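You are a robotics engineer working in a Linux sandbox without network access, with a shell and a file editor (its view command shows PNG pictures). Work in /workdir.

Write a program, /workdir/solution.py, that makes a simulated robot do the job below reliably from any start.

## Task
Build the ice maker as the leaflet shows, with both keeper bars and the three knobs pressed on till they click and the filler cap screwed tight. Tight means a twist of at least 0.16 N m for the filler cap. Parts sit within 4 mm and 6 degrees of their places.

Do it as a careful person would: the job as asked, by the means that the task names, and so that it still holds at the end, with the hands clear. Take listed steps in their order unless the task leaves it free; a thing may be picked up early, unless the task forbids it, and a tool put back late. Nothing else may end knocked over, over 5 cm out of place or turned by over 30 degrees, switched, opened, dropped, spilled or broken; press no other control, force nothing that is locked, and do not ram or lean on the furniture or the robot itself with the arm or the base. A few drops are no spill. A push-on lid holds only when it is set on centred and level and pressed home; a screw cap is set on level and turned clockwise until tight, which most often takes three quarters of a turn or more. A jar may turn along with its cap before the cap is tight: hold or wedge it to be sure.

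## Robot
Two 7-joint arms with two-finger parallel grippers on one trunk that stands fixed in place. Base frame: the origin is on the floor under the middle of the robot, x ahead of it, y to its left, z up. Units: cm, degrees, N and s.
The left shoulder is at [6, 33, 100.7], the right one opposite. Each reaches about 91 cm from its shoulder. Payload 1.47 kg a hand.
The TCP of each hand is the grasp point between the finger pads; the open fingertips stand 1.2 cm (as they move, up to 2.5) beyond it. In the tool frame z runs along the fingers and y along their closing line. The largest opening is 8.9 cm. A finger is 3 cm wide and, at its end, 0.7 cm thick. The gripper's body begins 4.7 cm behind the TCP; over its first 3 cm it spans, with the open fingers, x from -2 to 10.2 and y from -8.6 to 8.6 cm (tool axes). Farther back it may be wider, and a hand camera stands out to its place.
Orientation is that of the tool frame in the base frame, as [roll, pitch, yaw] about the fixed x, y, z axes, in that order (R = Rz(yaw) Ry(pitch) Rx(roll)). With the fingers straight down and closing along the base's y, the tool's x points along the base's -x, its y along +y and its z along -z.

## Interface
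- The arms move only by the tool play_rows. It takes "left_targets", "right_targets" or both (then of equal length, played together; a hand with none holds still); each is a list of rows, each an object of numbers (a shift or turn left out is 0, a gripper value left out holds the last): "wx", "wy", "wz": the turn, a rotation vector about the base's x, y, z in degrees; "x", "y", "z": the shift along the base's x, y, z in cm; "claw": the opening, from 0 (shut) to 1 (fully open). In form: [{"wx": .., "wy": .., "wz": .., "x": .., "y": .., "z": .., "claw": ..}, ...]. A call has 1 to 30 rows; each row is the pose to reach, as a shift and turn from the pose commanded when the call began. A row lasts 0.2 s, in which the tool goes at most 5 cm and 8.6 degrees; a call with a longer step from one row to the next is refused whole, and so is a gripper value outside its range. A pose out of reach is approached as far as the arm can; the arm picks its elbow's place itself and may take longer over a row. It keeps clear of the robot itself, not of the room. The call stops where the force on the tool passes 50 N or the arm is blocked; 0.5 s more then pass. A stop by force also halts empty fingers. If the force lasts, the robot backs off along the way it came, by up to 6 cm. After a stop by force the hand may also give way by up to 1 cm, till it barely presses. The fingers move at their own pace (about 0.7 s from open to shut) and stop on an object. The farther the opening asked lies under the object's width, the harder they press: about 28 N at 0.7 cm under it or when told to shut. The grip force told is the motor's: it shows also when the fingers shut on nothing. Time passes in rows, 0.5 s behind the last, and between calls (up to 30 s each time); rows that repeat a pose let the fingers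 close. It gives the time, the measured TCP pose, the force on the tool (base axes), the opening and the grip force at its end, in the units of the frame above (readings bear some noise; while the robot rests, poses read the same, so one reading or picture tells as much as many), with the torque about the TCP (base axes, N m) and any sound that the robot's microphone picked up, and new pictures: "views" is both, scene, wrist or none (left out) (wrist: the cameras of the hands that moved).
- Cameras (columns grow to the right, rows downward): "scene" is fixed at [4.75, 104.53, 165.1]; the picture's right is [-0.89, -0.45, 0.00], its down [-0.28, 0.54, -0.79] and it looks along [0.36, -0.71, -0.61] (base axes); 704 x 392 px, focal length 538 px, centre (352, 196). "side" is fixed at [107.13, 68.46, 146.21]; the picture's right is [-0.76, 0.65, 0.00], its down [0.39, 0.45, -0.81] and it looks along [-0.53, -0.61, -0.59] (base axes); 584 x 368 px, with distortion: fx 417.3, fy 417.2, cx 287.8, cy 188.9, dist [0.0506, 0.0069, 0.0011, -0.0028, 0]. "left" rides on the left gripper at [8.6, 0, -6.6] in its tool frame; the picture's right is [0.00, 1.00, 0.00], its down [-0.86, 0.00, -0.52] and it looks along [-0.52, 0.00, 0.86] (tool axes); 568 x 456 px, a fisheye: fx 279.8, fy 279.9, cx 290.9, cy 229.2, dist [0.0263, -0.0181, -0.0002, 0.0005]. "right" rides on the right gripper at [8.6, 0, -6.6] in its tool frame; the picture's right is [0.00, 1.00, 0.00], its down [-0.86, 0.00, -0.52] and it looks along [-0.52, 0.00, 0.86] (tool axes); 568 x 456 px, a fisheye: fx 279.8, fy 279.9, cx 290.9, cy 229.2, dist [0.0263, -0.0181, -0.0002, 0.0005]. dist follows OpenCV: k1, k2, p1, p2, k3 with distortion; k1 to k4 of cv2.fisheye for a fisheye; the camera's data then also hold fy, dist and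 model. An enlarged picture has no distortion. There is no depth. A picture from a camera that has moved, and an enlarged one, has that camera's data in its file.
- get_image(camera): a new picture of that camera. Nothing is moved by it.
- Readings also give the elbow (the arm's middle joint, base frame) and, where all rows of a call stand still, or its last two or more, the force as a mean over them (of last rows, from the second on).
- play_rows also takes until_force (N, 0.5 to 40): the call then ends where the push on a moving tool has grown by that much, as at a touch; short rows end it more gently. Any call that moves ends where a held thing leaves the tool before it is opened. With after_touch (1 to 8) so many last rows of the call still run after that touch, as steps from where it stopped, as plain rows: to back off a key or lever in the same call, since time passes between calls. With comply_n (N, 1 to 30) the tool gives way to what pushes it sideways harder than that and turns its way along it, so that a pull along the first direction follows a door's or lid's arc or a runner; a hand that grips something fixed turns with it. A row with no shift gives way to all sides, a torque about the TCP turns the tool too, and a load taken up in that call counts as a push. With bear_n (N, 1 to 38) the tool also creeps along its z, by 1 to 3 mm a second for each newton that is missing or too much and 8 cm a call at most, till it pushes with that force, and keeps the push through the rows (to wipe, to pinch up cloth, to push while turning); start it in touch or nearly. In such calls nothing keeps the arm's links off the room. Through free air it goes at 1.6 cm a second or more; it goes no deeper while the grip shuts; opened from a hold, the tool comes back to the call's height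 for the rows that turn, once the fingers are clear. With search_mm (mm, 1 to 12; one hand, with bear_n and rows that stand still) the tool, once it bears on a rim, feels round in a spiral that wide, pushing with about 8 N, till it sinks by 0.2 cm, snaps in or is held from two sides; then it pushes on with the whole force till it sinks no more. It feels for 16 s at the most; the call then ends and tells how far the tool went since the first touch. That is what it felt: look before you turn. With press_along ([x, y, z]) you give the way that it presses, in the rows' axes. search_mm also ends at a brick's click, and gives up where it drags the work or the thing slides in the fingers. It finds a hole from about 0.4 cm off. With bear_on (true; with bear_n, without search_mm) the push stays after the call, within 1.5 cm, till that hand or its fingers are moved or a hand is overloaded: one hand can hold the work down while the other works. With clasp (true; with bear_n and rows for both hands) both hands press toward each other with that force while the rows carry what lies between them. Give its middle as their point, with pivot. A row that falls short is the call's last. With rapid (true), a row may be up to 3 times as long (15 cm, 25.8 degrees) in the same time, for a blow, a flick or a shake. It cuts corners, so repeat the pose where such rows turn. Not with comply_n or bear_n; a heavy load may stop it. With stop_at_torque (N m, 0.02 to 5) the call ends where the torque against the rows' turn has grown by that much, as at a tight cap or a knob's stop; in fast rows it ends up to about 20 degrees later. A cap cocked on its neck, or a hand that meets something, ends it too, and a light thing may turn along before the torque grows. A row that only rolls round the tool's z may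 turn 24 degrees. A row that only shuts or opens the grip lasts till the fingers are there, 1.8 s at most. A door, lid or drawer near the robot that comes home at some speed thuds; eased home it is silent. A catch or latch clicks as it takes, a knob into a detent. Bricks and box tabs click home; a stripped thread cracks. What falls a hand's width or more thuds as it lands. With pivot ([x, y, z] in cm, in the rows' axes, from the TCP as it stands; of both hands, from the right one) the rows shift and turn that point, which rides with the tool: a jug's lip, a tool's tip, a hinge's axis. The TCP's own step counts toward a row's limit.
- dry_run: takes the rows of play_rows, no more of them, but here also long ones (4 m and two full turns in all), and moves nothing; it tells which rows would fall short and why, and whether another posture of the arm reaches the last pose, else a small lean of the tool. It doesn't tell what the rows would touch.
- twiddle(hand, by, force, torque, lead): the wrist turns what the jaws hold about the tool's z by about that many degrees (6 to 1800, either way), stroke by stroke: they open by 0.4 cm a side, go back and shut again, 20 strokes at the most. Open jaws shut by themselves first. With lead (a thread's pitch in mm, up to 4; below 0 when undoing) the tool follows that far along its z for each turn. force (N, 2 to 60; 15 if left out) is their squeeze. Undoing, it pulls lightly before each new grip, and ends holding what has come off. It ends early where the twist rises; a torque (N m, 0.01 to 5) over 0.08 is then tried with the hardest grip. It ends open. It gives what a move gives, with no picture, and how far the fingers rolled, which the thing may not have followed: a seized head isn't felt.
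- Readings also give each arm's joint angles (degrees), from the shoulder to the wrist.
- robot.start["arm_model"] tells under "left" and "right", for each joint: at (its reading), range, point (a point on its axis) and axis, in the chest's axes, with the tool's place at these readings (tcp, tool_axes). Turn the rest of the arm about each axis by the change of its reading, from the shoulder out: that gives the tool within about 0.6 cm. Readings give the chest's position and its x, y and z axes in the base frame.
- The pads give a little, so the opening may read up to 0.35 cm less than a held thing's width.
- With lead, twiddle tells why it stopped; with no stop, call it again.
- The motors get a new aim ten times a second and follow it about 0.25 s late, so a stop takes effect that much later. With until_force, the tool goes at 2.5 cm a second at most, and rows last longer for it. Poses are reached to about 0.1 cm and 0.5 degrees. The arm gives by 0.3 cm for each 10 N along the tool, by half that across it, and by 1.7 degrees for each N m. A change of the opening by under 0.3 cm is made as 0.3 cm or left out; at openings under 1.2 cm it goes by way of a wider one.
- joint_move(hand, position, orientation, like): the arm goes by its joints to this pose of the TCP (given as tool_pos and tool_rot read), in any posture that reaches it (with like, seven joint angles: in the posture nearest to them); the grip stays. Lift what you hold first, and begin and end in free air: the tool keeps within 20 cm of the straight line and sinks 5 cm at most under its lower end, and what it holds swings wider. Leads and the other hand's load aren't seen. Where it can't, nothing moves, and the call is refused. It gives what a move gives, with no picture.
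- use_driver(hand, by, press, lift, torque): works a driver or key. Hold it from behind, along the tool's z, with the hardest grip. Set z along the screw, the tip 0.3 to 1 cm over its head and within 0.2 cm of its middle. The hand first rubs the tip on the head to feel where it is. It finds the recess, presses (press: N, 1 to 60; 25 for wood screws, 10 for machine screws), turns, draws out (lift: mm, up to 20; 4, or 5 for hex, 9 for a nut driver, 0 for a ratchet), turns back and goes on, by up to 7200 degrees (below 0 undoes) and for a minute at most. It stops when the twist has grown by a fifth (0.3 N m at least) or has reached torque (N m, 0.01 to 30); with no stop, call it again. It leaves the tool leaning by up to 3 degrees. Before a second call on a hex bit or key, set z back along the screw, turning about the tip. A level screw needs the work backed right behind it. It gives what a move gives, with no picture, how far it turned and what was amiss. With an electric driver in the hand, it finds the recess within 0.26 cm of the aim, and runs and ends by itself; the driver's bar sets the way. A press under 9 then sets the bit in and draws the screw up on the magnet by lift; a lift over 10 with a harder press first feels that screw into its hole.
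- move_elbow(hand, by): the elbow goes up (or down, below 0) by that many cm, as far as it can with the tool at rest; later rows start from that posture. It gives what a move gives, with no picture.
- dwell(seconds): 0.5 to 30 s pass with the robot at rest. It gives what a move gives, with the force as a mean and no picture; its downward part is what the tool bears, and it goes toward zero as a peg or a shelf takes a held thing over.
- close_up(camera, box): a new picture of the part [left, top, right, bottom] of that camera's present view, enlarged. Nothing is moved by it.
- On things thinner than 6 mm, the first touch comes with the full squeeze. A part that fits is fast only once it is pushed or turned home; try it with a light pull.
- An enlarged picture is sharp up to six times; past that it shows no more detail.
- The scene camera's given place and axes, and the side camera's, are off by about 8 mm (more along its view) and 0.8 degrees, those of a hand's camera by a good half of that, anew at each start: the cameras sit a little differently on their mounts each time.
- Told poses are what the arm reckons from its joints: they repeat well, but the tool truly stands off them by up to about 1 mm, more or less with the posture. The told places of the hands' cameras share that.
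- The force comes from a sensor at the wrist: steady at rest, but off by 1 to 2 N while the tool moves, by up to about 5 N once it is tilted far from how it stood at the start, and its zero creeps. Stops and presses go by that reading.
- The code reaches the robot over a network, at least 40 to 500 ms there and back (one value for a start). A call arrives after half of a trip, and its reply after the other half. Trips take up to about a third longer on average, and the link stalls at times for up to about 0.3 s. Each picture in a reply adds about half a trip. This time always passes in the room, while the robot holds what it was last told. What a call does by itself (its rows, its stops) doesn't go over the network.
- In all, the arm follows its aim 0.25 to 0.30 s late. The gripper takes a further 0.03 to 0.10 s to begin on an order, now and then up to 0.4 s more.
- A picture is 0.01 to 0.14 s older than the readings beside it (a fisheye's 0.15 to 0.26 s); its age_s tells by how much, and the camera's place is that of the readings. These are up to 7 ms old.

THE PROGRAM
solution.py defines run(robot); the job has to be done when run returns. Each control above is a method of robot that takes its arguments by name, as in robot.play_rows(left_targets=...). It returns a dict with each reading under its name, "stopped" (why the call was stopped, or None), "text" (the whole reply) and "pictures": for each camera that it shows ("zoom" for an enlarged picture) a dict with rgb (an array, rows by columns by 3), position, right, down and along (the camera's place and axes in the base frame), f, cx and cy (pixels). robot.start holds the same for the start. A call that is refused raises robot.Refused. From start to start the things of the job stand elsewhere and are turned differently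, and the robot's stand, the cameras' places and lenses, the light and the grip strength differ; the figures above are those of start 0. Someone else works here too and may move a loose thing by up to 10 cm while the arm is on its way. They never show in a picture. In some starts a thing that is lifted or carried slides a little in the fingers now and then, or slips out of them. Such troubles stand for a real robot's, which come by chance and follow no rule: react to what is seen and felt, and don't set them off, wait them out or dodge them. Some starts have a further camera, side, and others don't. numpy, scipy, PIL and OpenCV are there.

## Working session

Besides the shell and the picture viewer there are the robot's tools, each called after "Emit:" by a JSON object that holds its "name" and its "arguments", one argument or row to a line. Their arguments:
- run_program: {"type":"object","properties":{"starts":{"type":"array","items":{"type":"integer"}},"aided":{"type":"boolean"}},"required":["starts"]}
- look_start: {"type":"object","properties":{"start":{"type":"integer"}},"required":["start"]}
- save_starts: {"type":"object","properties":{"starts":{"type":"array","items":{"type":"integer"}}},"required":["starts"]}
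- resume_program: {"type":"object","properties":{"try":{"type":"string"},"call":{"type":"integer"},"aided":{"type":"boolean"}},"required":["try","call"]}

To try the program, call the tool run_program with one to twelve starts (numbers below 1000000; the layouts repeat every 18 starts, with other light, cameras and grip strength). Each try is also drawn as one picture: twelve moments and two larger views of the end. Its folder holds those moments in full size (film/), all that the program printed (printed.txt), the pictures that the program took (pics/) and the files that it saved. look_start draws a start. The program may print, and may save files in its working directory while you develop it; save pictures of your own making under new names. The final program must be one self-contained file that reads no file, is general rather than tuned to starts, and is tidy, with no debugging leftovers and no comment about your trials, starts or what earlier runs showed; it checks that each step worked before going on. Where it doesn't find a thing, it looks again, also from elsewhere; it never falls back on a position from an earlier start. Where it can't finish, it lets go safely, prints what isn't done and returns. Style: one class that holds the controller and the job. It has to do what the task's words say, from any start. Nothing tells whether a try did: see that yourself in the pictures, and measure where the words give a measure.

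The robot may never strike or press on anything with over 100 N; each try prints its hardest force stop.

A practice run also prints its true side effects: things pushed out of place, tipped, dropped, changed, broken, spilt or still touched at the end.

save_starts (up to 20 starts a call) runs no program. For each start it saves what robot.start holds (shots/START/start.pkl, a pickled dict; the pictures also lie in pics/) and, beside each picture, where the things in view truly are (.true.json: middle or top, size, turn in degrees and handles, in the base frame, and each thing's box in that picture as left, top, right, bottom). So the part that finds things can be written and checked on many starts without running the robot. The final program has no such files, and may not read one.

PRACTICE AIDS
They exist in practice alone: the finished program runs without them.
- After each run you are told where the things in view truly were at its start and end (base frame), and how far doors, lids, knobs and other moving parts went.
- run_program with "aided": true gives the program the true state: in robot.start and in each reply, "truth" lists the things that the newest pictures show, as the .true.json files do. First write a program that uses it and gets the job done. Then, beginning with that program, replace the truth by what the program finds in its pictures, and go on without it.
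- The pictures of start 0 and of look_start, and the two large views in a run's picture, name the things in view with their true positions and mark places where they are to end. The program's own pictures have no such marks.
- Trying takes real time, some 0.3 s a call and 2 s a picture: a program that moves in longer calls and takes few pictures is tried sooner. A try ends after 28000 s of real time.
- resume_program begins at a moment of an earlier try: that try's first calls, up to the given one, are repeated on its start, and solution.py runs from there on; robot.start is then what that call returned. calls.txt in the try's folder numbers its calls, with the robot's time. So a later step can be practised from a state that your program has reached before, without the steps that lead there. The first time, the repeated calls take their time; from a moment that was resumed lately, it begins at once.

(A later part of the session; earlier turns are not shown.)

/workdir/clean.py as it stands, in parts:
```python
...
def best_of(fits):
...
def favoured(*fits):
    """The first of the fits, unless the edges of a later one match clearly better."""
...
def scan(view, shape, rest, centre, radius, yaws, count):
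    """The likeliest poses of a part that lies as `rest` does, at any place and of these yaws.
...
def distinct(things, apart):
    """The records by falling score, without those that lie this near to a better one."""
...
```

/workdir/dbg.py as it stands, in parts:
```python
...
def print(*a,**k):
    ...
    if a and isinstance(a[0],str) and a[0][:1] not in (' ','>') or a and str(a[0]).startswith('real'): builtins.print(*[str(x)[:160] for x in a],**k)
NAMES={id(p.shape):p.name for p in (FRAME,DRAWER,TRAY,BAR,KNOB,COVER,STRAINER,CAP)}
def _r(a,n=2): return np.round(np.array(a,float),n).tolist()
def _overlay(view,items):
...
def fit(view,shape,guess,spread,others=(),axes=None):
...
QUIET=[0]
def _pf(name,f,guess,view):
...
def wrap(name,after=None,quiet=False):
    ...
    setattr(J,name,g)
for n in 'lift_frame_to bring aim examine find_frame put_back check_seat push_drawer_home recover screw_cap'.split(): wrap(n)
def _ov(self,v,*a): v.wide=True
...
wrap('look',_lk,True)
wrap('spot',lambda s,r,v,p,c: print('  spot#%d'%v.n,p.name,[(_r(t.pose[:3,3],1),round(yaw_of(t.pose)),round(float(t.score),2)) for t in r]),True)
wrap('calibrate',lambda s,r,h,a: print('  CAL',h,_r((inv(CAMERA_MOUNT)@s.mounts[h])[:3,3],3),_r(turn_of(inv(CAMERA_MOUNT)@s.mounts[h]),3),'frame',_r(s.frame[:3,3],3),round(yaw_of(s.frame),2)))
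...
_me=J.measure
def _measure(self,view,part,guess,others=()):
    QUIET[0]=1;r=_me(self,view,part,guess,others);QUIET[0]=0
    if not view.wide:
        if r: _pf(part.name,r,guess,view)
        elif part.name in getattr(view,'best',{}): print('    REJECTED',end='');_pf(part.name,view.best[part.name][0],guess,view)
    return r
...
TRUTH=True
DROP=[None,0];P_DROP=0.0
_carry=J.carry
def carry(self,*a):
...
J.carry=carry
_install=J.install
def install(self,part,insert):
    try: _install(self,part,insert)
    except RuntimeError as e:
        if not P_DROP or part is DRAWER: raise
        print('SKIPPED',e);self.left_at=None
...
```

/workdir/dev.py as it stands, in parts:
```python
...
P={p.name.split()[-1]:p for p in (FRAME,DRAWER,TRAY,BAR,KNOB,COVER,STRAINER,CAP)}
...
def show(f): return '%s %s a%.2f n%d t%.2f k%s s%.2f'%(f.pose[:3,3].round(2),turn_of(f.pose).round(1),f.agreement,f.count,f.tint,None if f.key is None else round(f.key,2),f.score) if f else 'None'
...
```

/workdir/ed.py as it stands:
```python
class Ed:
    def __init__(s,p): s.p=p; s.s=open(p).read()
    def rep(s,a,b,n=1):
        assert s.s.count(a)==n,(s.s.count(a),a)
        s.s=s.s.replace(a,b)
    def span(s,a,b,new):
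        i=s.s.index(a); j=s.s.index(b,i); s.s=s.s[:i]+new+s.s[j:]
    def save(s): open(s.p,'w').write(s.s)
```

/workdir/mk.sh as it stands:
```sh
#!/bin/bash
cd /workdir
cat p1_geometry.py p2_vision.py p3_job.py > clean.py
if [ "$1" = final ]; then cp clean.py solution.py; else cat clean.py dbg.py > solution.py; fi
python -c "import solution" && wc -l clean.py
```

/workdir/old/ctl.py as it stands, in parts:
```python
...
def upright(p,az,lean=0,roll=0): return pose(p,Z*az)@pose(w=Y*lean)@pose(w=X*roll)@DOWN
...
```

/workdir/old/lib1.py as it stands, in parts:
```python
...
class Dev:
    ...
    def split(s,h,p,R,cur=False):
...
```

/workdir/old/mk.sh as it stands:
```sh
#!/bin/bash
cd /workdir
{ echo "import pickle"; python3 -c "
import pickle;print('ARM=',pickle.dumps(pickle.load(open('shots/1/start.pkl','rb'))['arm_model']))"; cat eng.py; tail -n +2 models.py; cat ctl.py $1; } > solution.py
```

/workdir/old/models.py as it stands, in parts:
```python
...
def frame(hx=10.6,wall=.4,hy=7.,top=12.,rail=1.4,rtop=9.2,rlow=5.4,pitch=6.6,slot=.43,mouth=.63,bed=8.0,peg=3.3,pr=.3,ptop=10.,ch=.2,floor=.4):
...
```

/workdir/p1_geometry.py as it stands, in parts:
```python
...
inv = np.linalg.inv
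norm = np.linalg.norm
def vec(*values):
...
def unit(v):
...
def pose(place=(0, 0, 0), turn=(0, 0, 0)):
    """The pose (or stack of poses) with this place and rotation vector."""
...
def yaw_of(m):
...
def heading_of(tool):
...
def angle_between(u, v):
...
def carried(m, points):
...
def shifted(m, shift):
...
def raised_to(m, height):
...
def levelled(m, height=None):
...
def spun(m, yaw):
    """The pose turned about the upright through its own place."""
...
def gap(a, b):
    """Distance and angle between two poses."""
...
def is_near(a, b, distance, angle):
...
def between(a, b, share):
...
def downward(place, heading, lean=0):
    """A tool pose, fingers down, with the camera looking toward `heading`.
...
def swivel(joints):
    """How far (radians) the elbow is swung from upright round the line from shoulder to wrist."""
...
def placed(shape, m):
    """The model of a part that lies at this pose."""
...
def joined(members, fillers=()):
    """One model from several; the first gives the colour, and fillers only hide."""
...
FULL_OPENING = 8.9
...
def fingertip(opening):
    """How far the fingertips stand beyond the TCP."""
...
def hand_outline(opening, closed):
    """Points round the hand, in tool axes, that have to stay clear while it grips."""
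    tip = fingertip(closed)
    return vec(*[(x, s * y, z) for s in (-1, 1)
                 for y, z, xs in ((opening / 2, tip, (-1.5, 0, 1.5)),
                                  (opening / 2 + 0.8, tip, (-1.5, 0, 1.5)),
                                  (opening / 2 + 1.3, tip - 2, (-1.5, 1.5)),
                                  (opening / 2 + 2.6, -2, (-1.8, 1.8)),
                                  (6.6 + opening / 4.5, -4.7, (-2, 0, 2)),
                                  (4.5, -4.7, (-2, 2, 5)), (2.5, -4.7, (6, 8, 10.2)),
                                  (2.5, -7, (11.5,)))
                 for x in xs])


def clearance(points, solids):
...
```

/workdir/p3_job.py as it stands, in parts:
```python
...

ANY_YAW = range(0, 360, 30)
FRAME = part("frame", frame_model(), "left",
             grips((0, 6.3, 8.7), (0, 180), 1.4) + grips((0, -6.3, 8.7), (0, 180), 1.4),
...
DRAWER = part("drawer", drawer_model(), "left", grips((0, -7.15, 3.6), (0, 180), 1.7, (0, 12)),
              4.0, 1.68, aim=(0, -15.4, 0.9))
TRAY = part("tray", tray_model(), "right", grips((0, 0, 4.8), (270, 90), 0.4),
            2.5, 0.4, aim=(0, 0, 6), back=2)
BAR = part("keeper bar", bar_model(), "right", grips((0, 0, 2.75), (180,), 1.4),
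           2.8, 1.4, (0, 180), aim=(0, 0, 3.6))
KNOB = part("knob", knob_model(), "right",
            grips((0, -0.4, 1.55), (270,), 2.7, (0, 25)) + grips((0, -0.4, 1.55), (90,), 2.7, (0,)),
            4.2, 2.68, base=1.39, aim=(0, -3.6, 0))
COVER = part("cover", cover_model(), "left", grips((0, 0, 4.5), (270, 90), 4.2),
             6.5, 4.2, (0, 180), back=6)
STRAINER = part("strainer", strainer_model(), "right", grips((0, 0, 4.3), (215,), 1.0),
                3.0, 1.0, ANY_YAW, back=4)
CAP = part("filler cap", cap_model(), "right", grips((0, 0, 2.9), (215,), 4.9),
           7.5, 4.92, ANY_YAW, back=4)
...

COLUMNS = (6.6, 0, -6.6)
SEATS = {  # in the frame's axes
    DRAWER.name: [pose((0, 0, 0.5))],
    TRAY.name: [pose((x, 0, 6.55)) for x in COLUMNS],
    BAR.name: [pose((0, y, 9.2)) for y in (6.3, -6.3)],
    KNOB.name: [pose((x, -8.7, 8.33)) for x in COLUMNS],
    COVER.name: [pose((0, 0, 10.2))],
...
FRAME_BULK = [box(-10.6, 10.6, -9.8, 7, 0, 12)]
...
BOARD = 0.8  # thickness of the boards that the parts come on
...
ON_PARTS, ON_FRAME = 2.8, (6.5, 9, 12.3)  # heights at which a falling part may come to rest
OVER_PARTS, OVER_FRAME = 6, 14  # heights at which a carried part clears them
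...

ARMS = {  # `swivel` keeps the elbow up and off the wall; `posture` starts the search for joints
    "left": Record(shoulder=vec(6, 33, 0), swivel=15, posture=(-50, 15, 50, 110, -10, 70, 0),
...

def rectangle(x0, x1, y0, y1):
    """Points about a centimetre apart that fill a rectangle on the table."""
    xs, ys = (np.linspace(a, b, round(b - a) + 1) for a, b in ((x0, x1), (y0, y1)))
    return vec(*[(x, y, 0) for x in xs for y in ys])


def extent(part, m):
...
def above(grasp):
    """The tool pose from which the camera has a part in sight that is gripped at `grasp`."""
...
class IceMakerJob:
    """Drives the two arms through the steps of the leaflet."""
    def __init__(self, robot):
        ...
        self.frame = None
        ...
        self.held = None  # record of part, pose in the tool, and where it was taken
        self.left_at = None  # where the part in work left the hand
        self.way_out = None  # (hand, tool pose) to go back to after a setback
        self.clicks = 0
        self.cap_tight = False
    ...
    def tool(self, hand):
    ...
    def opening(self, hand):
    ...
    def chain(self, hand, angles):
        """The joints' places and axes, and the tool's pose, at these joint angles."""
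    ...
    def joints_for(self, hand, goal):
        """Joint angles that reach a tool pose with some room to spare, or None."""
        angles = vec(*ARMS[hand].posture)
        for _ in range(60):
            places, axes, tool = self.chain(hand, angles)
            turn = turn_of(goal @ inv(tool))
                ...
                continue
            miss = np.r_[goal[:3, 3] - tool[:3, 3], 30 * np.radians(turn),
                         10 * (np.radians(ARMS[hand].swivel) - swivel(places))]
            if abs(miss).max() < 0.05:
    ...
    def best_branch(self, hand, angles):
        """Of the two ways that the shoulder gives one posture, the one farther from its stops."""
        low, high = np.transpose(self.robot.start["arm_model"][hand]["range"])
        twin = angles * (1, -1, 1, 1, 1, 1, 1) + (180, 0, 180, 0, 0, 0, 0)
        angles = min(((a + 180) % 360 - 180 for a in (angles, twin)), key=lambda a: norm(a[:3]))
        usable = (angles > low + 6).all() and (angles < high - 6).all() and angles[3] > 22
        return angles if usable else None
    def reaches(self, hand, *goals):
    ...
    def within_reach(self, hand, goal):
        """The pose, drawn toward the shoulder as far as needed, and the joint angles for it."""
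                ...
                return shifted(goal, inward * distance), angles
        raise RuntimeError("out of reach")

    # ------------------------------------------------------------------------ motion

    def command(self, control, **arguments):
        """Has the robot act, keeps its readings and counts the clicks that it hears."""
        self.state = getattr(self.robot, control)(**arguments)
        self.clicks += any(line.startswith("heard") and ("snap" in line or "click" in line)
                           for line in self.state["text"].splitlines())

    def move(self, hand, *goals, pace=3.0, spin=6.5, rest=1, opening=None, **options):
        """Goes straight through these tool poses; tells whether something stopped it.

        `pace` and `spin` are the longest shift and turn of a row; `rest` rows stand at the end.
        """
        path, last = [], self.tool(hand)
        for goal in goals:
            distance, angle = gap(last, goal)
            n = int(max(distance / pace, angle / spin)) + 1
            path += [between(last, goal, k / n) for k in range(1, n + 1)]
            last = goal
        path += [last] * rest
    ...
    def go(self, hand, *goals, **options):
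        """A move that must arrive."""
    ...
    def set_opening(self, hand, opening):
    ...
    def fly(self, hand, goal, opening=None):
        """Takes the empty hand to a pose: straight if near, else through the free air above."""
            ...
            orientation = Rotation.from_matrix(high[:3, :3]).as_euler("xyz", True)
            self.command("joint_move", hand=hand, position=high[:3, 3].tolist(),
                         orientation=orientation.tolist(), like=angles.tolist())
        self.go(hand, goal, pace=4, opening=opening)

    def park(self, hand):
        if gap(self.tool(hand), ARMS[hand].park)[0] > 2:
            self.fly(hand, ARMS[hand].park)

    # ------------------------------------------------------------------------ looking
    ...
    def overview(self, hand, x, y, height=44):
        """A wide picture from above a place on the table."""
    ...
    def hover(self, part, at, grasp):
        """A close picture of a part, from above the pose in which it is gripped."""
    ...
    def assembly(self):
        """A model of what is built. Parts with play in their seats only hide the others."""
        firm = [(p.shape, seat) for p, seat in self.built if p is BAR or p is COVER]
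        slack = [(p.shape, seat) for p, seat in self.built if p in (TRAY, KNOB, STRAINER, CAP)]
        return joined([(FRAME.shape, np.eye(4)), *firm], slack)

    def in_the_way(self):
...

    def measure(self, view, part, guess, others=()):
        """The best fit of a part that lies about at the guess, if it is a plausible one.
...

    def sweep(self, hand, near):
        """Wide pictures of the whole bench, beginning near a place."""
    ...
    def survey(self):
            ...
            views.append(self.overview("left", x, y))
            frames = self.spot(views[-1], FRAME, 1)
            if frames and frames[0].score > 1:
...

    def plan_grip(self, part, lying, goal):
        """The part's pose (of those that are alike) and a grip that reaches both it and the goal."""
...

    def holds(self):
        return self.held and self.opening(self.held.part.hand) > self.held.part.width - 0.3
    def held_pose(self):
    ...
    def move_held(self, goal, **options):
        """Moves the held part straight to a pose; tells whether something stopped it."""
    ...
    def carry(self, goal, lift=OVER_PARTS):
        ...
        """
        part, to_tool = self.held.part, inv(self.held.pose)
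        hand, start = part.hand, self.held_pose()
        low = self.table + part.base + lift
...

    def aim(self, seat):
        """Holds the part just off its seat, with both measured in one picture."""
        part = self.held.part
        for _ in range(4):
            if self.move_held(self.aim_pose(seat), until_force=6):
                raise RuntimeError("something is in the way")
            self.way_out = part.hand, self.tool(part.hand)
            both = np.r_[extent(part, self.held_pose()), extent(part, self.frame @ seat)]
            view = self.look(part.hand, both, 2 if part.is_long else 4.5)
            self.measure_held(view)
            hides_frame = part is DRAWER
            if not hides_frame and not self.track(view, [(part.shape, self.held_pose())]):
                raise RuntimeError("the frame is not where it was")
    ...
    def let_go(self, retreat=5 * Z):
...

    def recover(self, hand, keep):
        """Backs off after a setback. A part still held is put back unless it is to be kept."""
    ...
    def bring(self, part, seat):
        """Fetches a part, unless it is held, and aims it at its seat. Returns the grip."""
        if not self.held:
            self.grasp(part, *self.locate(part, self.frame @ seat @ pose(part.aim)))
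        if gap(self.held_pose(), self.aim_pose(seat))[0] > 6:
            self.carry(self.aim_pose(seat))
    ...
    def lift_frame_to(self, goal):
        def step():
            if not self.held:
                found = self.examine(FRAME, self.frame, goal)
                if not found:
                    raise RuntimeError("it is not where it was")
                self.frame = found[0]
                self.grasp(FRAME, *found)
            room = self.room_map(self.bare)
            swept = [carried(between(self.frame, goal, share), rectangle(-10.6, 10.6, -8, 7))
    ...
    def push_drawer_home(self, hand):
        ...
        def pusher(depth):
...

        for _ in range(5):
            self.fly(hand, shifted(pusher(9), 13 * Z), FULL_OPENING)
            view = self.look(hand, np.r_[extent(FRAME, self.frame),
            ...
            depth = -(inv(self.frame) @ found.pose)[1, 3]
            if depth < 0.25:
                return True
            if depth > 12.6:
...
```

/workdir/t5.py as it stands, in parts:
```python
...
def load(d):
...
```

```bash
cd /workdir && python - <<'E'
from ed import Ed
e=Ed('p1_geometry.py')
e.rep('''(4.5, -4.7, (-2, 2, 5)), (2.5, -4.7, (6, 8, 10.2)),
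                                  (2.5, -7, (11.5,)))''','''(4.5, -4.7, (-2, 2, 5)), (2.5, -4.7, (6, 8, 10.2)),
                                  (0.8, -4.7, (6, 8, 10.2)), (2.5, -7, (11.5,)))''')
e.save()
e=Ed('p3_job.py')
e.rep('''ANY_YAW = range(0, 360, 30)
FRAME =''','''def fallen(upright, tilt, middle, width):
    """A round part that has come to lie tilted about its x axis. It is gripped across that axis,
    `middle` over its origin, with a hand that leans so that it can tip the part by TIPPING."""
    shape = placed(upright.shape, pose(turn=X * tilt) @ pose(-middle * Z))
    holds = [downward((0, 0, 0), heading, lean) @ pose((0.3 - fingertip(width)) * Z)
             for heading, lean in ((90, -25), (270, TIPPING - 25))]
    on_end = tilt == 180 or upright is KNOB
    return part(upright.name, shape, upright.hand, holds[:1] if on_end else holds, width + 2, width,
                ANY_YAW if on_end else (0,), base=-shape.edges[:, 2].min())


ANY_YAW = range(0, 360, 30)
TIPPING = 80
FRAME =''')
e.rep('''COLUMNS = (6.6, 0, -6.6)''','''FALLEN = [fallen(KNOB, 90, 0, 2.7), fallen(KNOB, -90, 0, 2.7),
          fallen(STRAINER, 73, 1.6, 3.85), fallen(STRAINER, 141, 1.6, 3.85),
          fallen(CAP, 90, 1.55, 4.92), fallen(CAP, 180, 1.55, 4.92)]

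COLUMNS = (6.6, 0, -6.6)''')
e.span('ARMS = {','def rectangle','''# `swivel` (right and left on the table) keeps the elbow up and off the wall, `posture` starts the
# search for joint angles, and `branch` tells which way the first three joints are to turn.
ARMS = {
    "left": Record(shoulder=vec(6, 33, 0), swivel=(15, 15), posture=(-50, 15, 50, 110, -10, 70, 0),
                   branch=(0, 0, 0), park=downward((42, 42, 104), 180)),
    "right": Record(shoulder=vec(6, -33, 0), swivel=(62, 38), posture=(-90, -55, 95, 110, 55, 75, 0),
                    branch=(-90, -55, 95), park=downward((42, -30, 104), 180)),
}


''')
e.rep('''        self.left_at = None  # where the part in work left the hand
''','''        self.left_at = None  # where the part in work left the hand
        self.vacant = []  # flat places that parts were taken from
''')
e.rep('''        angles = vec(*ARMS[hand].posture)
''','''        angles = vec(*ARMS[hand].posture)
        swing = np.radians(np.interp(goal[1, 3], (-15, 5), ARMS[hand].swivel))
''')
e.rep('''            miss = np.r_[goal[:3, 3] - tool[:3, 3], 30 * np.radians(turn),
                         10 * (np.radians(ARMS[hand].swivel) - swivel(places))]''','''            miss = np.r_[goal[:3, 3] - tool[:3, 3], 30 * np.radians(turn),
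                         10 * (swing - swivel(places))]''')
e.rep('''        """Of the two ways that the shoulder gives one posture, the one farther from its stops."""''','''        """Of the two ways that the shoulder gives one posture, the one that this arm keeps to."""''')
e.rep('''        angles = min(((a + 180) % 360 - 180 for a in (angles, twin)), key=lambda a: norm(a[:3]))''','''        angles = min(((a + 180) % 360 - 180 for a in (angles, twin)),
                     key=lambda a: norm(a[:3] - ARMS[hand].branch))''')
e.rep('''        raise RuntimeError("out of reach")
''','''        raise RuntimeError("out of reach")

    def route(self, hand, goal, rider):
        """Tool poses toward a goal, along which a pose that rides in the hand goes straight.

        They turn the way that the wrist allows, and keep off the shoulder.
        """
        start = self.tool(hand)
        end, angles = self.within_reach(hand, goal)
        spin = heading_of(end) - heading_of(start)
        wrist_axis = self.chain(hand, angles)[1][6]
        roll = (angles[6] - self.state[f"{hand}_joint angles"][6]) * np.sign(wrist_axis[2])
        spin += 360 * round((roll - spin) / 360)
        steps = 2 + int(max(abs(spin) / 6.4, norm((end - start)[:2, 3]) / 2.4))
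        path = [spun(between(start @ rider, spun(end @ rider, -spin), share), spin * share)
                @ inv(rider) for share in np.linspace(0, 1, steps)]
        for m in path[1:-1]:
            outward = (m[:3, 3] - ARMS[hand].shoulder) * (1, 1, 0)
            m[:3, 3] += unit(outward) * max(0, 32 - norm(outward))
        return path
''')
e.rep('''            self.command("joint_move", hand=hand, position=high[:3, 3].tolist(),
                         orientation=orientation.tolist(), like=angles.tolist())
''','''            try:
                self.command("joint_move", hand=hand, position=high[:3, 3].tolist(),
                             orientation=orientation.tolist(), like=angles.tolist())
            except self.robot.Refused:
                self.move(hand, *self.route(hand, high, pose())[1:])
            if self.state["stopped"]:
                raise RuntimeError(self.state["stopped"])
''')
e.rep('''        firm = [(p.shape, seat) for p, seat in self.built if p is BAR or p is COVER]
        slack = [(p.shape, seat) for p, seat in self.built if p in (TRAY, KNOB, STRAINER, CAP)]
        return joined([(FRAME.shape, np.eye(4)), *firm], slack)
''','''        firm = [placed(p.shape, seat) for p, seat in self.built if p is BAR or p is COVER]
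        slack = [placed(p.shape, seat) for p, seat in self.built if p is TRAY or not p.is_long]
        return joined([FRAME.shape, *firm], slack)
''')
e.span('    def measure(self','    def sweep(self','''    def measure(self, view, part, guess):
        """The best fit of a loose part that lies about at the guess, if it is a plausible one.

        It is taken to lie level, on the table or a board, unless another pose fits clearly better.
        """
        def tilted(m, shift, tilt):
            tilts = tilt * (part is not BAR) + 0.1, tilt * (part is not KNOB) + 0.1
            return fit(view, part.shape, m, (0.5, 0.5, shift, *tilts, turn), others, m)

        others = [] if part is FRAME else self.in_the_way()
        yaws, turn = ((0, 180) if part is TRAY else (0,)), 3
        if not part.is_long and not part.is_round:
            yaws, turn = range(0, 360, 45), 15
        best = level = best_of(fit(view, part.shape, spun(levelled(guess), yaw),
                                   (0.5, 0.5, 0.4, 0.2, 0.2, turn), others) for yaw in yaws)
        if level and part is not FRAME:
            rise = level.pose[2, 3] - part.base - self.table
            height = self.table + part.base + BOARD * (rise > BOARD / 2)
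            flat = rise < 2 * BOARD and fit(view, part.shape, levelled(level.pose, height),
                                            (0.3, 0.3, 0.02, 0.1, 0.1, turn / 3), others)
            turned = spun(guess, yaw_of(level.pose) - yaw_of(guess))
            best = favoured(flat, level, tilted(turned, 0.4, 3 if part.is_long else 10))
            if best.agreement < 0.75 and self.left_at is not None:
                best = favoured(best, tilted(guess, 0.8, 10), tilted(best.pose, 0.8, 10))
        if not best or best.agreement < 0.5 or (best.tint < 0.55 and part is not DRAWER):
            return None
        seats = [self.frame @ seat for kind, seat in self.built if kind.name == part.name]
        best.part = part
        return best if all(gap(best.pose, seat)[0] > 1.5 for seat in seats) else None

    def spot(self, view, part, regions, count):
        """The likeliest parts of a kind in regions (height, centre, radius) of a picture."""
        ways = [UPRIGHT[part.name]]
        if self.left_at is not None:
            ways += [way for way in FALLEN if way.name == part.name]
        guesses = [(way, guess) for way in ways for height, *region in regions
                   for guess in scan(view, way.shape, pose(Z * (self.table + way.base + height)),
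                                     *region, way.yaws, count + 3)]
        if part is DRAWER:  # its model also matches the frame's walls
            guesses = [(way, m) for way, m in guesses if norm((m - self.frame)[:2, 3]) > 9]
        return distinct(filter(None, (self.measure(view, *guess) for guess in guesses)),
                        part.apart)[:count]

    def in_view(self, view):
        """The centre and radius of the table's part that a picture shows."""
        height, width = view.image.shape[:2]
        ray = view.camera[:3, :3] @ np.r_[(vec(width, height) / 2 - view.centre) / view.f, 1]
        depth = (self.table - view.camera[2, 3]) / ray[2]
        return view.camera[:3, 3] + ray * depth, min(36, 0.6 * depth * width / view.f)

    def missing(self, part):
        return len(SEATS[part.name]) - sum(p is part for p, _ in self.built)

    def known(self, part):
        return [thing for thing in self.loose if thing.part.name == part.name]

    def take_note(self, view, part):
        """Adds what a picture shows of a kind of part to the list of loose things."""
        regions = [(0.6, *self.in_view(view))]
        if self.left_at is not None:
            regions.append((ON_PARTS, *self.in_view(view)))
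            if clearance((inv(self.frame) @ self.left_at)[None, :3, 3] * (1, 1, 0), FRAME_BULK) < 1:
                regions += [(height, self.frame[:2, 3], 13) for height in ON_FRAME]
        count = self.missing(part)
        things = distinct(self.known(part) + self.spot(view, part, regions, count), part.apart)
        self.loose = [thing for thing in self.loose if thing.part.name != part.name] + things[:count]

''')
e.rep('''FALLEN = [fallen''','''UPRIGHT = {p.name: p for p in (FRAME, DRAWER, TRAY, BAR, KNOB, COVER, STRAINER, CAP)}
FALLEN = [fallen''')
e.rep('''frames = self.spot(views[-1], FRAME, 1)''','''frames = self.spot(views[-1], FRAME, [(0, *self.in_view(views[-1]))], 1)''')
e.span('    def plan_grip(self','    def holds(self','''    def awkwardness(self, part, tool, *later):
        """The cost of little room round the open hand, and of a twisted wrist there and later."""
        obstacles = [(thing.part.shape, thing.pose) for thing in self.loose]
        obstacles += [] if part is FRAME else self.in_the_way()
        outline = hand_outline(part.opening, part.width)
        swept = np.r_[carried(tool, outline), carried(above(tool), outline)]
        room = min([clearance(carried(inv(m), swept), shape.solids) for shape, m in obstacles]
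                   + [0.8])
        twist = sum(angle_between(m[:2, 0], (m[:3, 3] - ARMS[part.hand].shoulder)[:2])
                    for m in (tool, *later))
        return twist / 100 - 6 * room

    def plan_grip(self, part, lying, goal):
        """The part, its pose (of those that are alike) and a grip that reaches it and the goal."""
        def tools(start, grip):
            return [start @ grip] if part in FALLEN else [start @ grip, goal @ grip]

        def cost(option):
            return self.awkwardness(part, *tools(*option)) + angle_between(option[1][:3, 2], -Z) / 8

        options = [(lying @ pose(turn=Z * yaw), grip) for yaw in part.twins for grip in part.grips]
        for option in sorted(options, key=cost):
            if self.reaches(part.hand, *(shifted(m, Z * 7) for m in tools(*option))):
                return part, *option
        return None

    def examine(self, part, guess, goal):
        """Measures a loose part from close by. Returns the plan for gripping it, or None."""
        plan = self.plan_grip(part, guess, goal)
        for _ in range(3):
            if not plan:
                break
            part, lying, grip = plan
            view = self.hover(part, lying, lying @ grip)
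            fits = [self.measure(view, part, lying)]
            if self.left_at is not None and not part.is_long:
                region = lying[2, 3] - part.base - self.table, lying[:2, 3], 6
                fits += self.spot(view, part, [region], 1)
            found = best_of(fits)
            if not found or found.agreement < 0.6 or (found.key is not None and found.key < 0.4):
                return None
            plan = self.plan_grip(found.part, found.pose, goal)
            if plan and is_near(lying @ grip, plan[1] @ plan[2], 2.5, 35):
                break
        return plan

    def locate(self, part, goal):
        """Finds a loose part: where it was noted, or else by looking round.

        One that has left the hand comes first, as it may lie in the way of the others.
        """
        views, near = None, vec(self.edge + 20, -20 if part.hand == "right" else 35)
        first = self.frame
        if self.left_at is not None:
            near, first = self.left_at[:3, 3], self.left_at
            if len(self.known(part)) < self.missing(part):
                self.take_note(self.overview(part.hand, *near[:2], height=32), part)
        while True:
            if self.known(part):
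                thing = min(self.known(part),
                            key=lambda t: norm((t.pose - first)[:2, 3]) - 30 * t.score)
                self.loose = [other for other in self.loose if other is not thing]
                plan = self.examine(thing.part, thing.pose, goal)
                if plan:
                    return plan
                near = thing.pose[:3, 3]
                if views is not None:
                    continue
            views = views or self.sweep(part.hand, near)
            view = next(views, None)
            if view is None:
                raise RuntimeError("it is not to be seen")
            self.take_note(view, part)

    def grasp(self, part, lying, grip):
        hand, goal = part.hand, lying @ grip
        ready = goal @ pose(-5 * Z)
        self.fly(hand, ready, part.opening)
        self.way_out = hand, ready
        if self.move(hand, goal, until_force=5):
            if not is_near(self.tool(hand), goal, 0.5, 3):
                raise RuntimeError("the fingers met something")
            self.move(hand, self.tool(hand) @ pose(-0.15 * Z))
        self.set_opening(hand, 0)
        if abs(self.opening(hand) - part.width) > 0.3:
            raise RuntimeError("the grip missed")
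        self.held = Record(part=part, pose=inv(self.tool(hand)) @ lying, source=lying)
        self.way_out = None
        if part.is_long and hand == "right" and lying[2, 3] < self.table + 1.5 * BOARD:
            self.vacant.append(lying[:3, 3])

''')
e.span('        part, to_tool = self.held.part, inv(self.held.pose)\n        hand, start','    def aim(self, seat)','''        part, rider = self.held.part, self.held.pose
        low = self.table + part.base + lift
        high = low if part is FRAME else max(self.table + OVER_FRAME, self.held_pose()[2, 3],
                                             goal[2, 3])
        path = self.route(part.hand, raised_to(goal, high) @ inv(rider), rider)
        body = np.r_[extent(part, rider), hand_outline(part.width, part.width)]
        near = [clearance(carried(inv(self.frame) @ m, body) * (1, 1, 0), FRAME_BULK) < 2.5
                for m in path]
        for k, m in enumerate(path):
            m[2, 3] += (high if any(near[max(0, k - 1):k + 2]) else low) - (m @ rider)[2, 3]
        self.go(part.hand, self.within_reach(part.hand, path[0])[0], *path[1:], pace=2.5)

''')
e.rep('''    def recover(self, hand, keep):''','''    def tip_over(self):
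        """Turns a part that had fallen on a wrong side, and lays it on a vacant place."""
        part, grip = self.held.part, inv(self.held.pose)
        goals = [pose(place + 4 * Z, Z * yaw) @ pose(turn=X * -TIPPING)
                 for place in self.vacant for yaw in ANY_YAW]
        for goal in sorted(goals, key=lambda m: self.awkwardness(part, shifted(m, -2 * Z) @ grip)):
            if self.reaches(part.hand, goal @ grip):
                self.carry(goal)
                self.move_held(goal)
                self.move_held(shifted(goal, -3.5 * Z), pace=0.3, until_force=3)
                self.let_go()
                return
        raise RuntimeError("no room to turn it over")

    def recover(self, hand, keep):''')
e.rep('''        if not self.held:
            self.grasp(part, *self.locate(part, self.frame @ seat @ pose(part.aim)))
        if gap''','''        for _ in range(4):
            if not self.held:
                self.grasp(*self.locate(part, self.frame @ seat @ pose(part.aim)))
            if self.held.part is part:
                break
            self.tip_over()
        else:
            raise RuntimeError("it does not come to lie the right way up")
        if gap''')
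e.rep('''                found = self.examine(FRAME, self.frame, goal)
                if not found:
                    raise RuntimeError("it is not where it was")
                self.frame = found[0]
                self.grasp(FRAME, *found)
''','''                plan = self.examine(FRAME, self.frame, goal)
                if not plan:
                    raise RuntimeError("it is not where it was")
                self.frame = plan[1]
                self.grasp(*plan)
''')
e.rep('''        for _ in range(5):
            self.fly(hand, shifted(pusher(9), 13 * Z), FULL_OPENING)''','''        pushed = False
        for _ in range(5):
            self.fly(hand, shifted(pusher(9), 13 * Z), FULL_OPENING)''')
e.rep('''            if depth < 0.25:
''','''            if depth < (0.6 if pushed else 0.25):
''')
e.rep('''            self.way_out = None
            self.go(hand, pusher(2.5), shifted(pusher(3), 6 * Z))''','''            self.way_out, pushed = None, True
            self.go(hand, pusher(2.5), shifted(pusher(3), 6 * Z))''')
e.save()
e=Ed('dbg.py')
e.rep('''NAMES={id(p.shape):p.name for p in (FRAME,DRAWER,TRAY,BAR,KNOB,COVER,STRAINER,CAP)}''','''NAMES={id(p.shape):p.name for p in (FRAME,DRAWER,TRAY,BAR,KNOB,COVER,STRAINER,CAP)}
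NAMES.update({id(p.shape):p.name+n for p,n in zip(FALLEN,'Up Down 73 141 Side Over'.split())})''')
e.rep('''wrap('spot',lambda s,r,v,p,c: print('  spot#%d'%v.n,p.name,[(_r(t.pose[:3,3],1),round(yaw_of(t.pose)),round(float(t.score),2)) for t in r]),True)''','''wrap('spot',lambda s,r,v,p,*c: print('  spot#%d'%v.n,[(NAMES[id(t.part.shape)],_r(t.pose[:3,3],1),round(yaw_of(t.pose)),round(float(t.score),2)) for t in r]),True)''')
e.rep('''def _measure(self,view,part,guess,others=()):
    QUIET[0]=1;r=_me(self,view,part,guess,others);QUIET[0]=0
    if not view.wide:
        if r: _pf(part.name,r,guess,view)
        elif part.name in getattr(view,'best',{}): print('    REJECTED',end='');_pf(part.name,view.best[part.name][0],guess,view)''','''def _measure(self,view,part,guess):
    QUIET[0]=1;r=_me(self,view,part,guess);QUIET[0]=0;name=NAMES[id(part.shape)]
    if not view.wide:
        if r: _pf(name,r,guess,view)
        elif name in getattr(view,'best',{}) and self.left_at is None: print('    REJECTED',end='');_pf(name,view.best[name][0],guess,view)''')
e.rep("recover screw_cap'","recover screw_cap tip_over'")
e.save()
E
grep -n " in (\| in FALLEN" p3_job.py | grep -v "for "; ./mk.sh && python t3.py 020_start36 020_start38 020_start43 020_start44 020_start37 019_start30
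```

```text
579:            return [start @ grip] if part in FALLEN else [start @ grip, goal @ grip]
1692 clean.py
020_start36 123 []
[  -4.  -23.  107. -149.  -74.   53.   49.   24.   35. -121.] [ 33.  -6. 124. -56. -36. 133. 154.  98. 102. 107.]
020_start38 107 []
[  -2.  -23.  107. -149.  -74.   53.   47.   24.   36. -121.] [ 33.  -6. 123. -61. -37. 134. 141.  91. 102. 107.]
020_start43 114 []
[  -5.  -25.  107. -152.  -74.   54.   55.   35.   36. -133.] [ 34.  -6. 123. -48. -39. 129. 134.  92. 106.  98.]
020_start44 116 []
[   1.  -16.  109. -133.  -70.   54.   43.   18.   42. -117.] [ 28.  -6. 123. -60. -37. 135. 136.  86.  94. 116.]
020_start37 1 []
[  5. -11. 120. -76. -54.  54. 124.  41.  94. -34.] [  5. -11. 120. -76. -54.  54. 124.  41.  94. -34.]
019_start30 124 []
[  -9.  -20.  112. -123.  -65.   44.   69.   15.   40. -132.] [ 25.  -7. 125. -30. -34. 125. 158.  87. 105. 111.]
```

```bash
cd /workdir && python - <<'E'
from ed import Ed
e=Ed('p3_job.py')
e.rep('''            return [start @ grip] if part in FALLEN else [start @ grip, goal @ grip]''','''            return [start @ grip, goal @ grip] if part is UPRIGHT[part.name] else [start @ grip]''')
e.save()
e=Ed('dbg.py')
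e.span('DROP=[None,0]','_install=J.install','''DROP=[None,0];P_DROP=0.6;TUMBLE=True
_carry=J.carry
def carry(self,*a):
    import zlib
    if not hasattr(self,'rng'): self.rng=np.random.default_rng(zlib.crc32(self.robot.start['pictures']['scene']['rgb'].tobytes()));self.drops={};self.tumbled=set()
    p=self.held.part;k=(p.name,len(self.built));up=p is UPRIGHT[p.name]
    if TUMBLE and up and not p.is_long and k not in self.tumbled:
        self.tumbled.add(k);place=self.vacant[self.rng.integers(len(self.vacant))]
        az=np.degrees(np.arctan2(place[1]+33,place[0]-6))
        g=downward(place+7*Z,180+az+self.rng.uniform(-30,30),70)@self.held.pose
        _carry(self,g);self.move_held(shifted(g,(place[2]+3.5-g[2,3])*Z));self.set_opening('right',p.width+2);self.move('right',shifted(self.tool('right'),5*Z));self.set_opening('right',0);print('  TUMBLED')
        raise RuntimeError('tumbled')
    if p is not FRAME and up and self.drops.get(k,0)<(2 if p.is_long else 1) and self.rng.random()<P_DROP:
        self.drops[k]=self.drops.get(k,0)+1;DROP[:]=self.rng.random(),min(1,(p.width+2)/FULL_OPENING)
    return _carry(self,*a)
J.carry=carry
_grasp=J.grasp;FLIPPED=set()
def grasp(self,part,lying,grip):
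    if TUMBLE and (part is FALLEN[2] or part is FALLEN[4]) and part.name not in FLIPPED:
        FLIPPED.add(part.name);print('  FLIPPING')
        part,lying,grip=self.plan_grip(part,lying@pose(turn=Z*180),None)
    return _grasp(self,part,lying,grip)
J.grasp=grasp
''')
e.rep("if not P_DROP or part is DRAWER","if not (P_DROP or TUMBLE) or part is DRAWER")
e.save()
E
./mk.sh; cat > t9.py <<'E'
from dev import *
st=pickle.load(open('shots/12/start.pkl','rb'))
class R: start=st
J=IceMakerJob(R)
N={id(p):p.name+n for p,n in zip(FALLEN,'Up Down 73 141 Side Over'.split())}
V=views(sys.argv[1]);part=P[sys.argv[2]]
for n in map(int,sys.argv[3:]):
    v=V[n]
    J.frame=v.frame;J.built=[(P[a.split()[-1]],s) for a,s in v.built];J.left_at=np.eye(4) if v.left_at is None else v.left_at;J.loose=[]
    t=time.time();J.take_note(v,part)
    print(n,round(time.time()-t,1),[(N.get(id(x.part),x.part.name),show(x)) for x in J.loose],[(t['centre'],t['yaw'],t['tilt']) for t in v.truth if part.name in t['name']])
    if J.loose:
        t=time.time();x=J.loose.pop(0);pl=J.plan_grip(x.part,x.pose,J.frame@SEATS[part.name][-1]@pose(part.aim));print(pl and (heading_of(pl[1]@pl[2]),(pl[1]@pl[2])[:3,3]),time.time()-t)
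E
python t9.py 020_start43 knob 43 50 53
```

```text
1692 clean.py
43 6.7 [('knobUp', '[ 51.17 -13.47  75.89] [-0. -0.  0.] a0.85 n62 t1.00 k0.44 s1.08')] [([64.2, -8.0, 82.4], 0.0, 90), ([57.7, -8.0, 82.4], 0.0, 90), ([51.2, -13.6, 75.1], -2.0, 180)]
(np.float64(90.00083255093043), array([ 51.165, -14.376,  77.829])) 0.014006614685058594
50 25.8 [('knob', '[57.64 -8.89 86.52] [0.9 0.  0.8] a0.81 n84 t1.00 k1.0 s1.12')] [([64.5, -9.4, 82.4], 0.0, 90), ([57.9, -9.4, 82.4], 0.0, 90), ([51.2, -13.6, 75.1], -2.0, 180)]
(np.float64(-89.23951501320546), array([57.646, -9.313, 88.064])) 0.0077283382415771484
53 24.4 [('knobUp', '[ 51.38 -13.37  75.9 ] [-0.  0.  0.] a0.83 n65 t1.00 k0.5 s1.07')] [([64.5, -9.4, 82.4], 0.0, 90), ([57.9, -9.4, 82.4], 0.0, 90), ([51.2, -13.6, 75.1], -2.0, 180)]
(np.float64(90.00030678120399), array([ 51.385, -14.268,  77.83 ])) 0.013979673385620117
```

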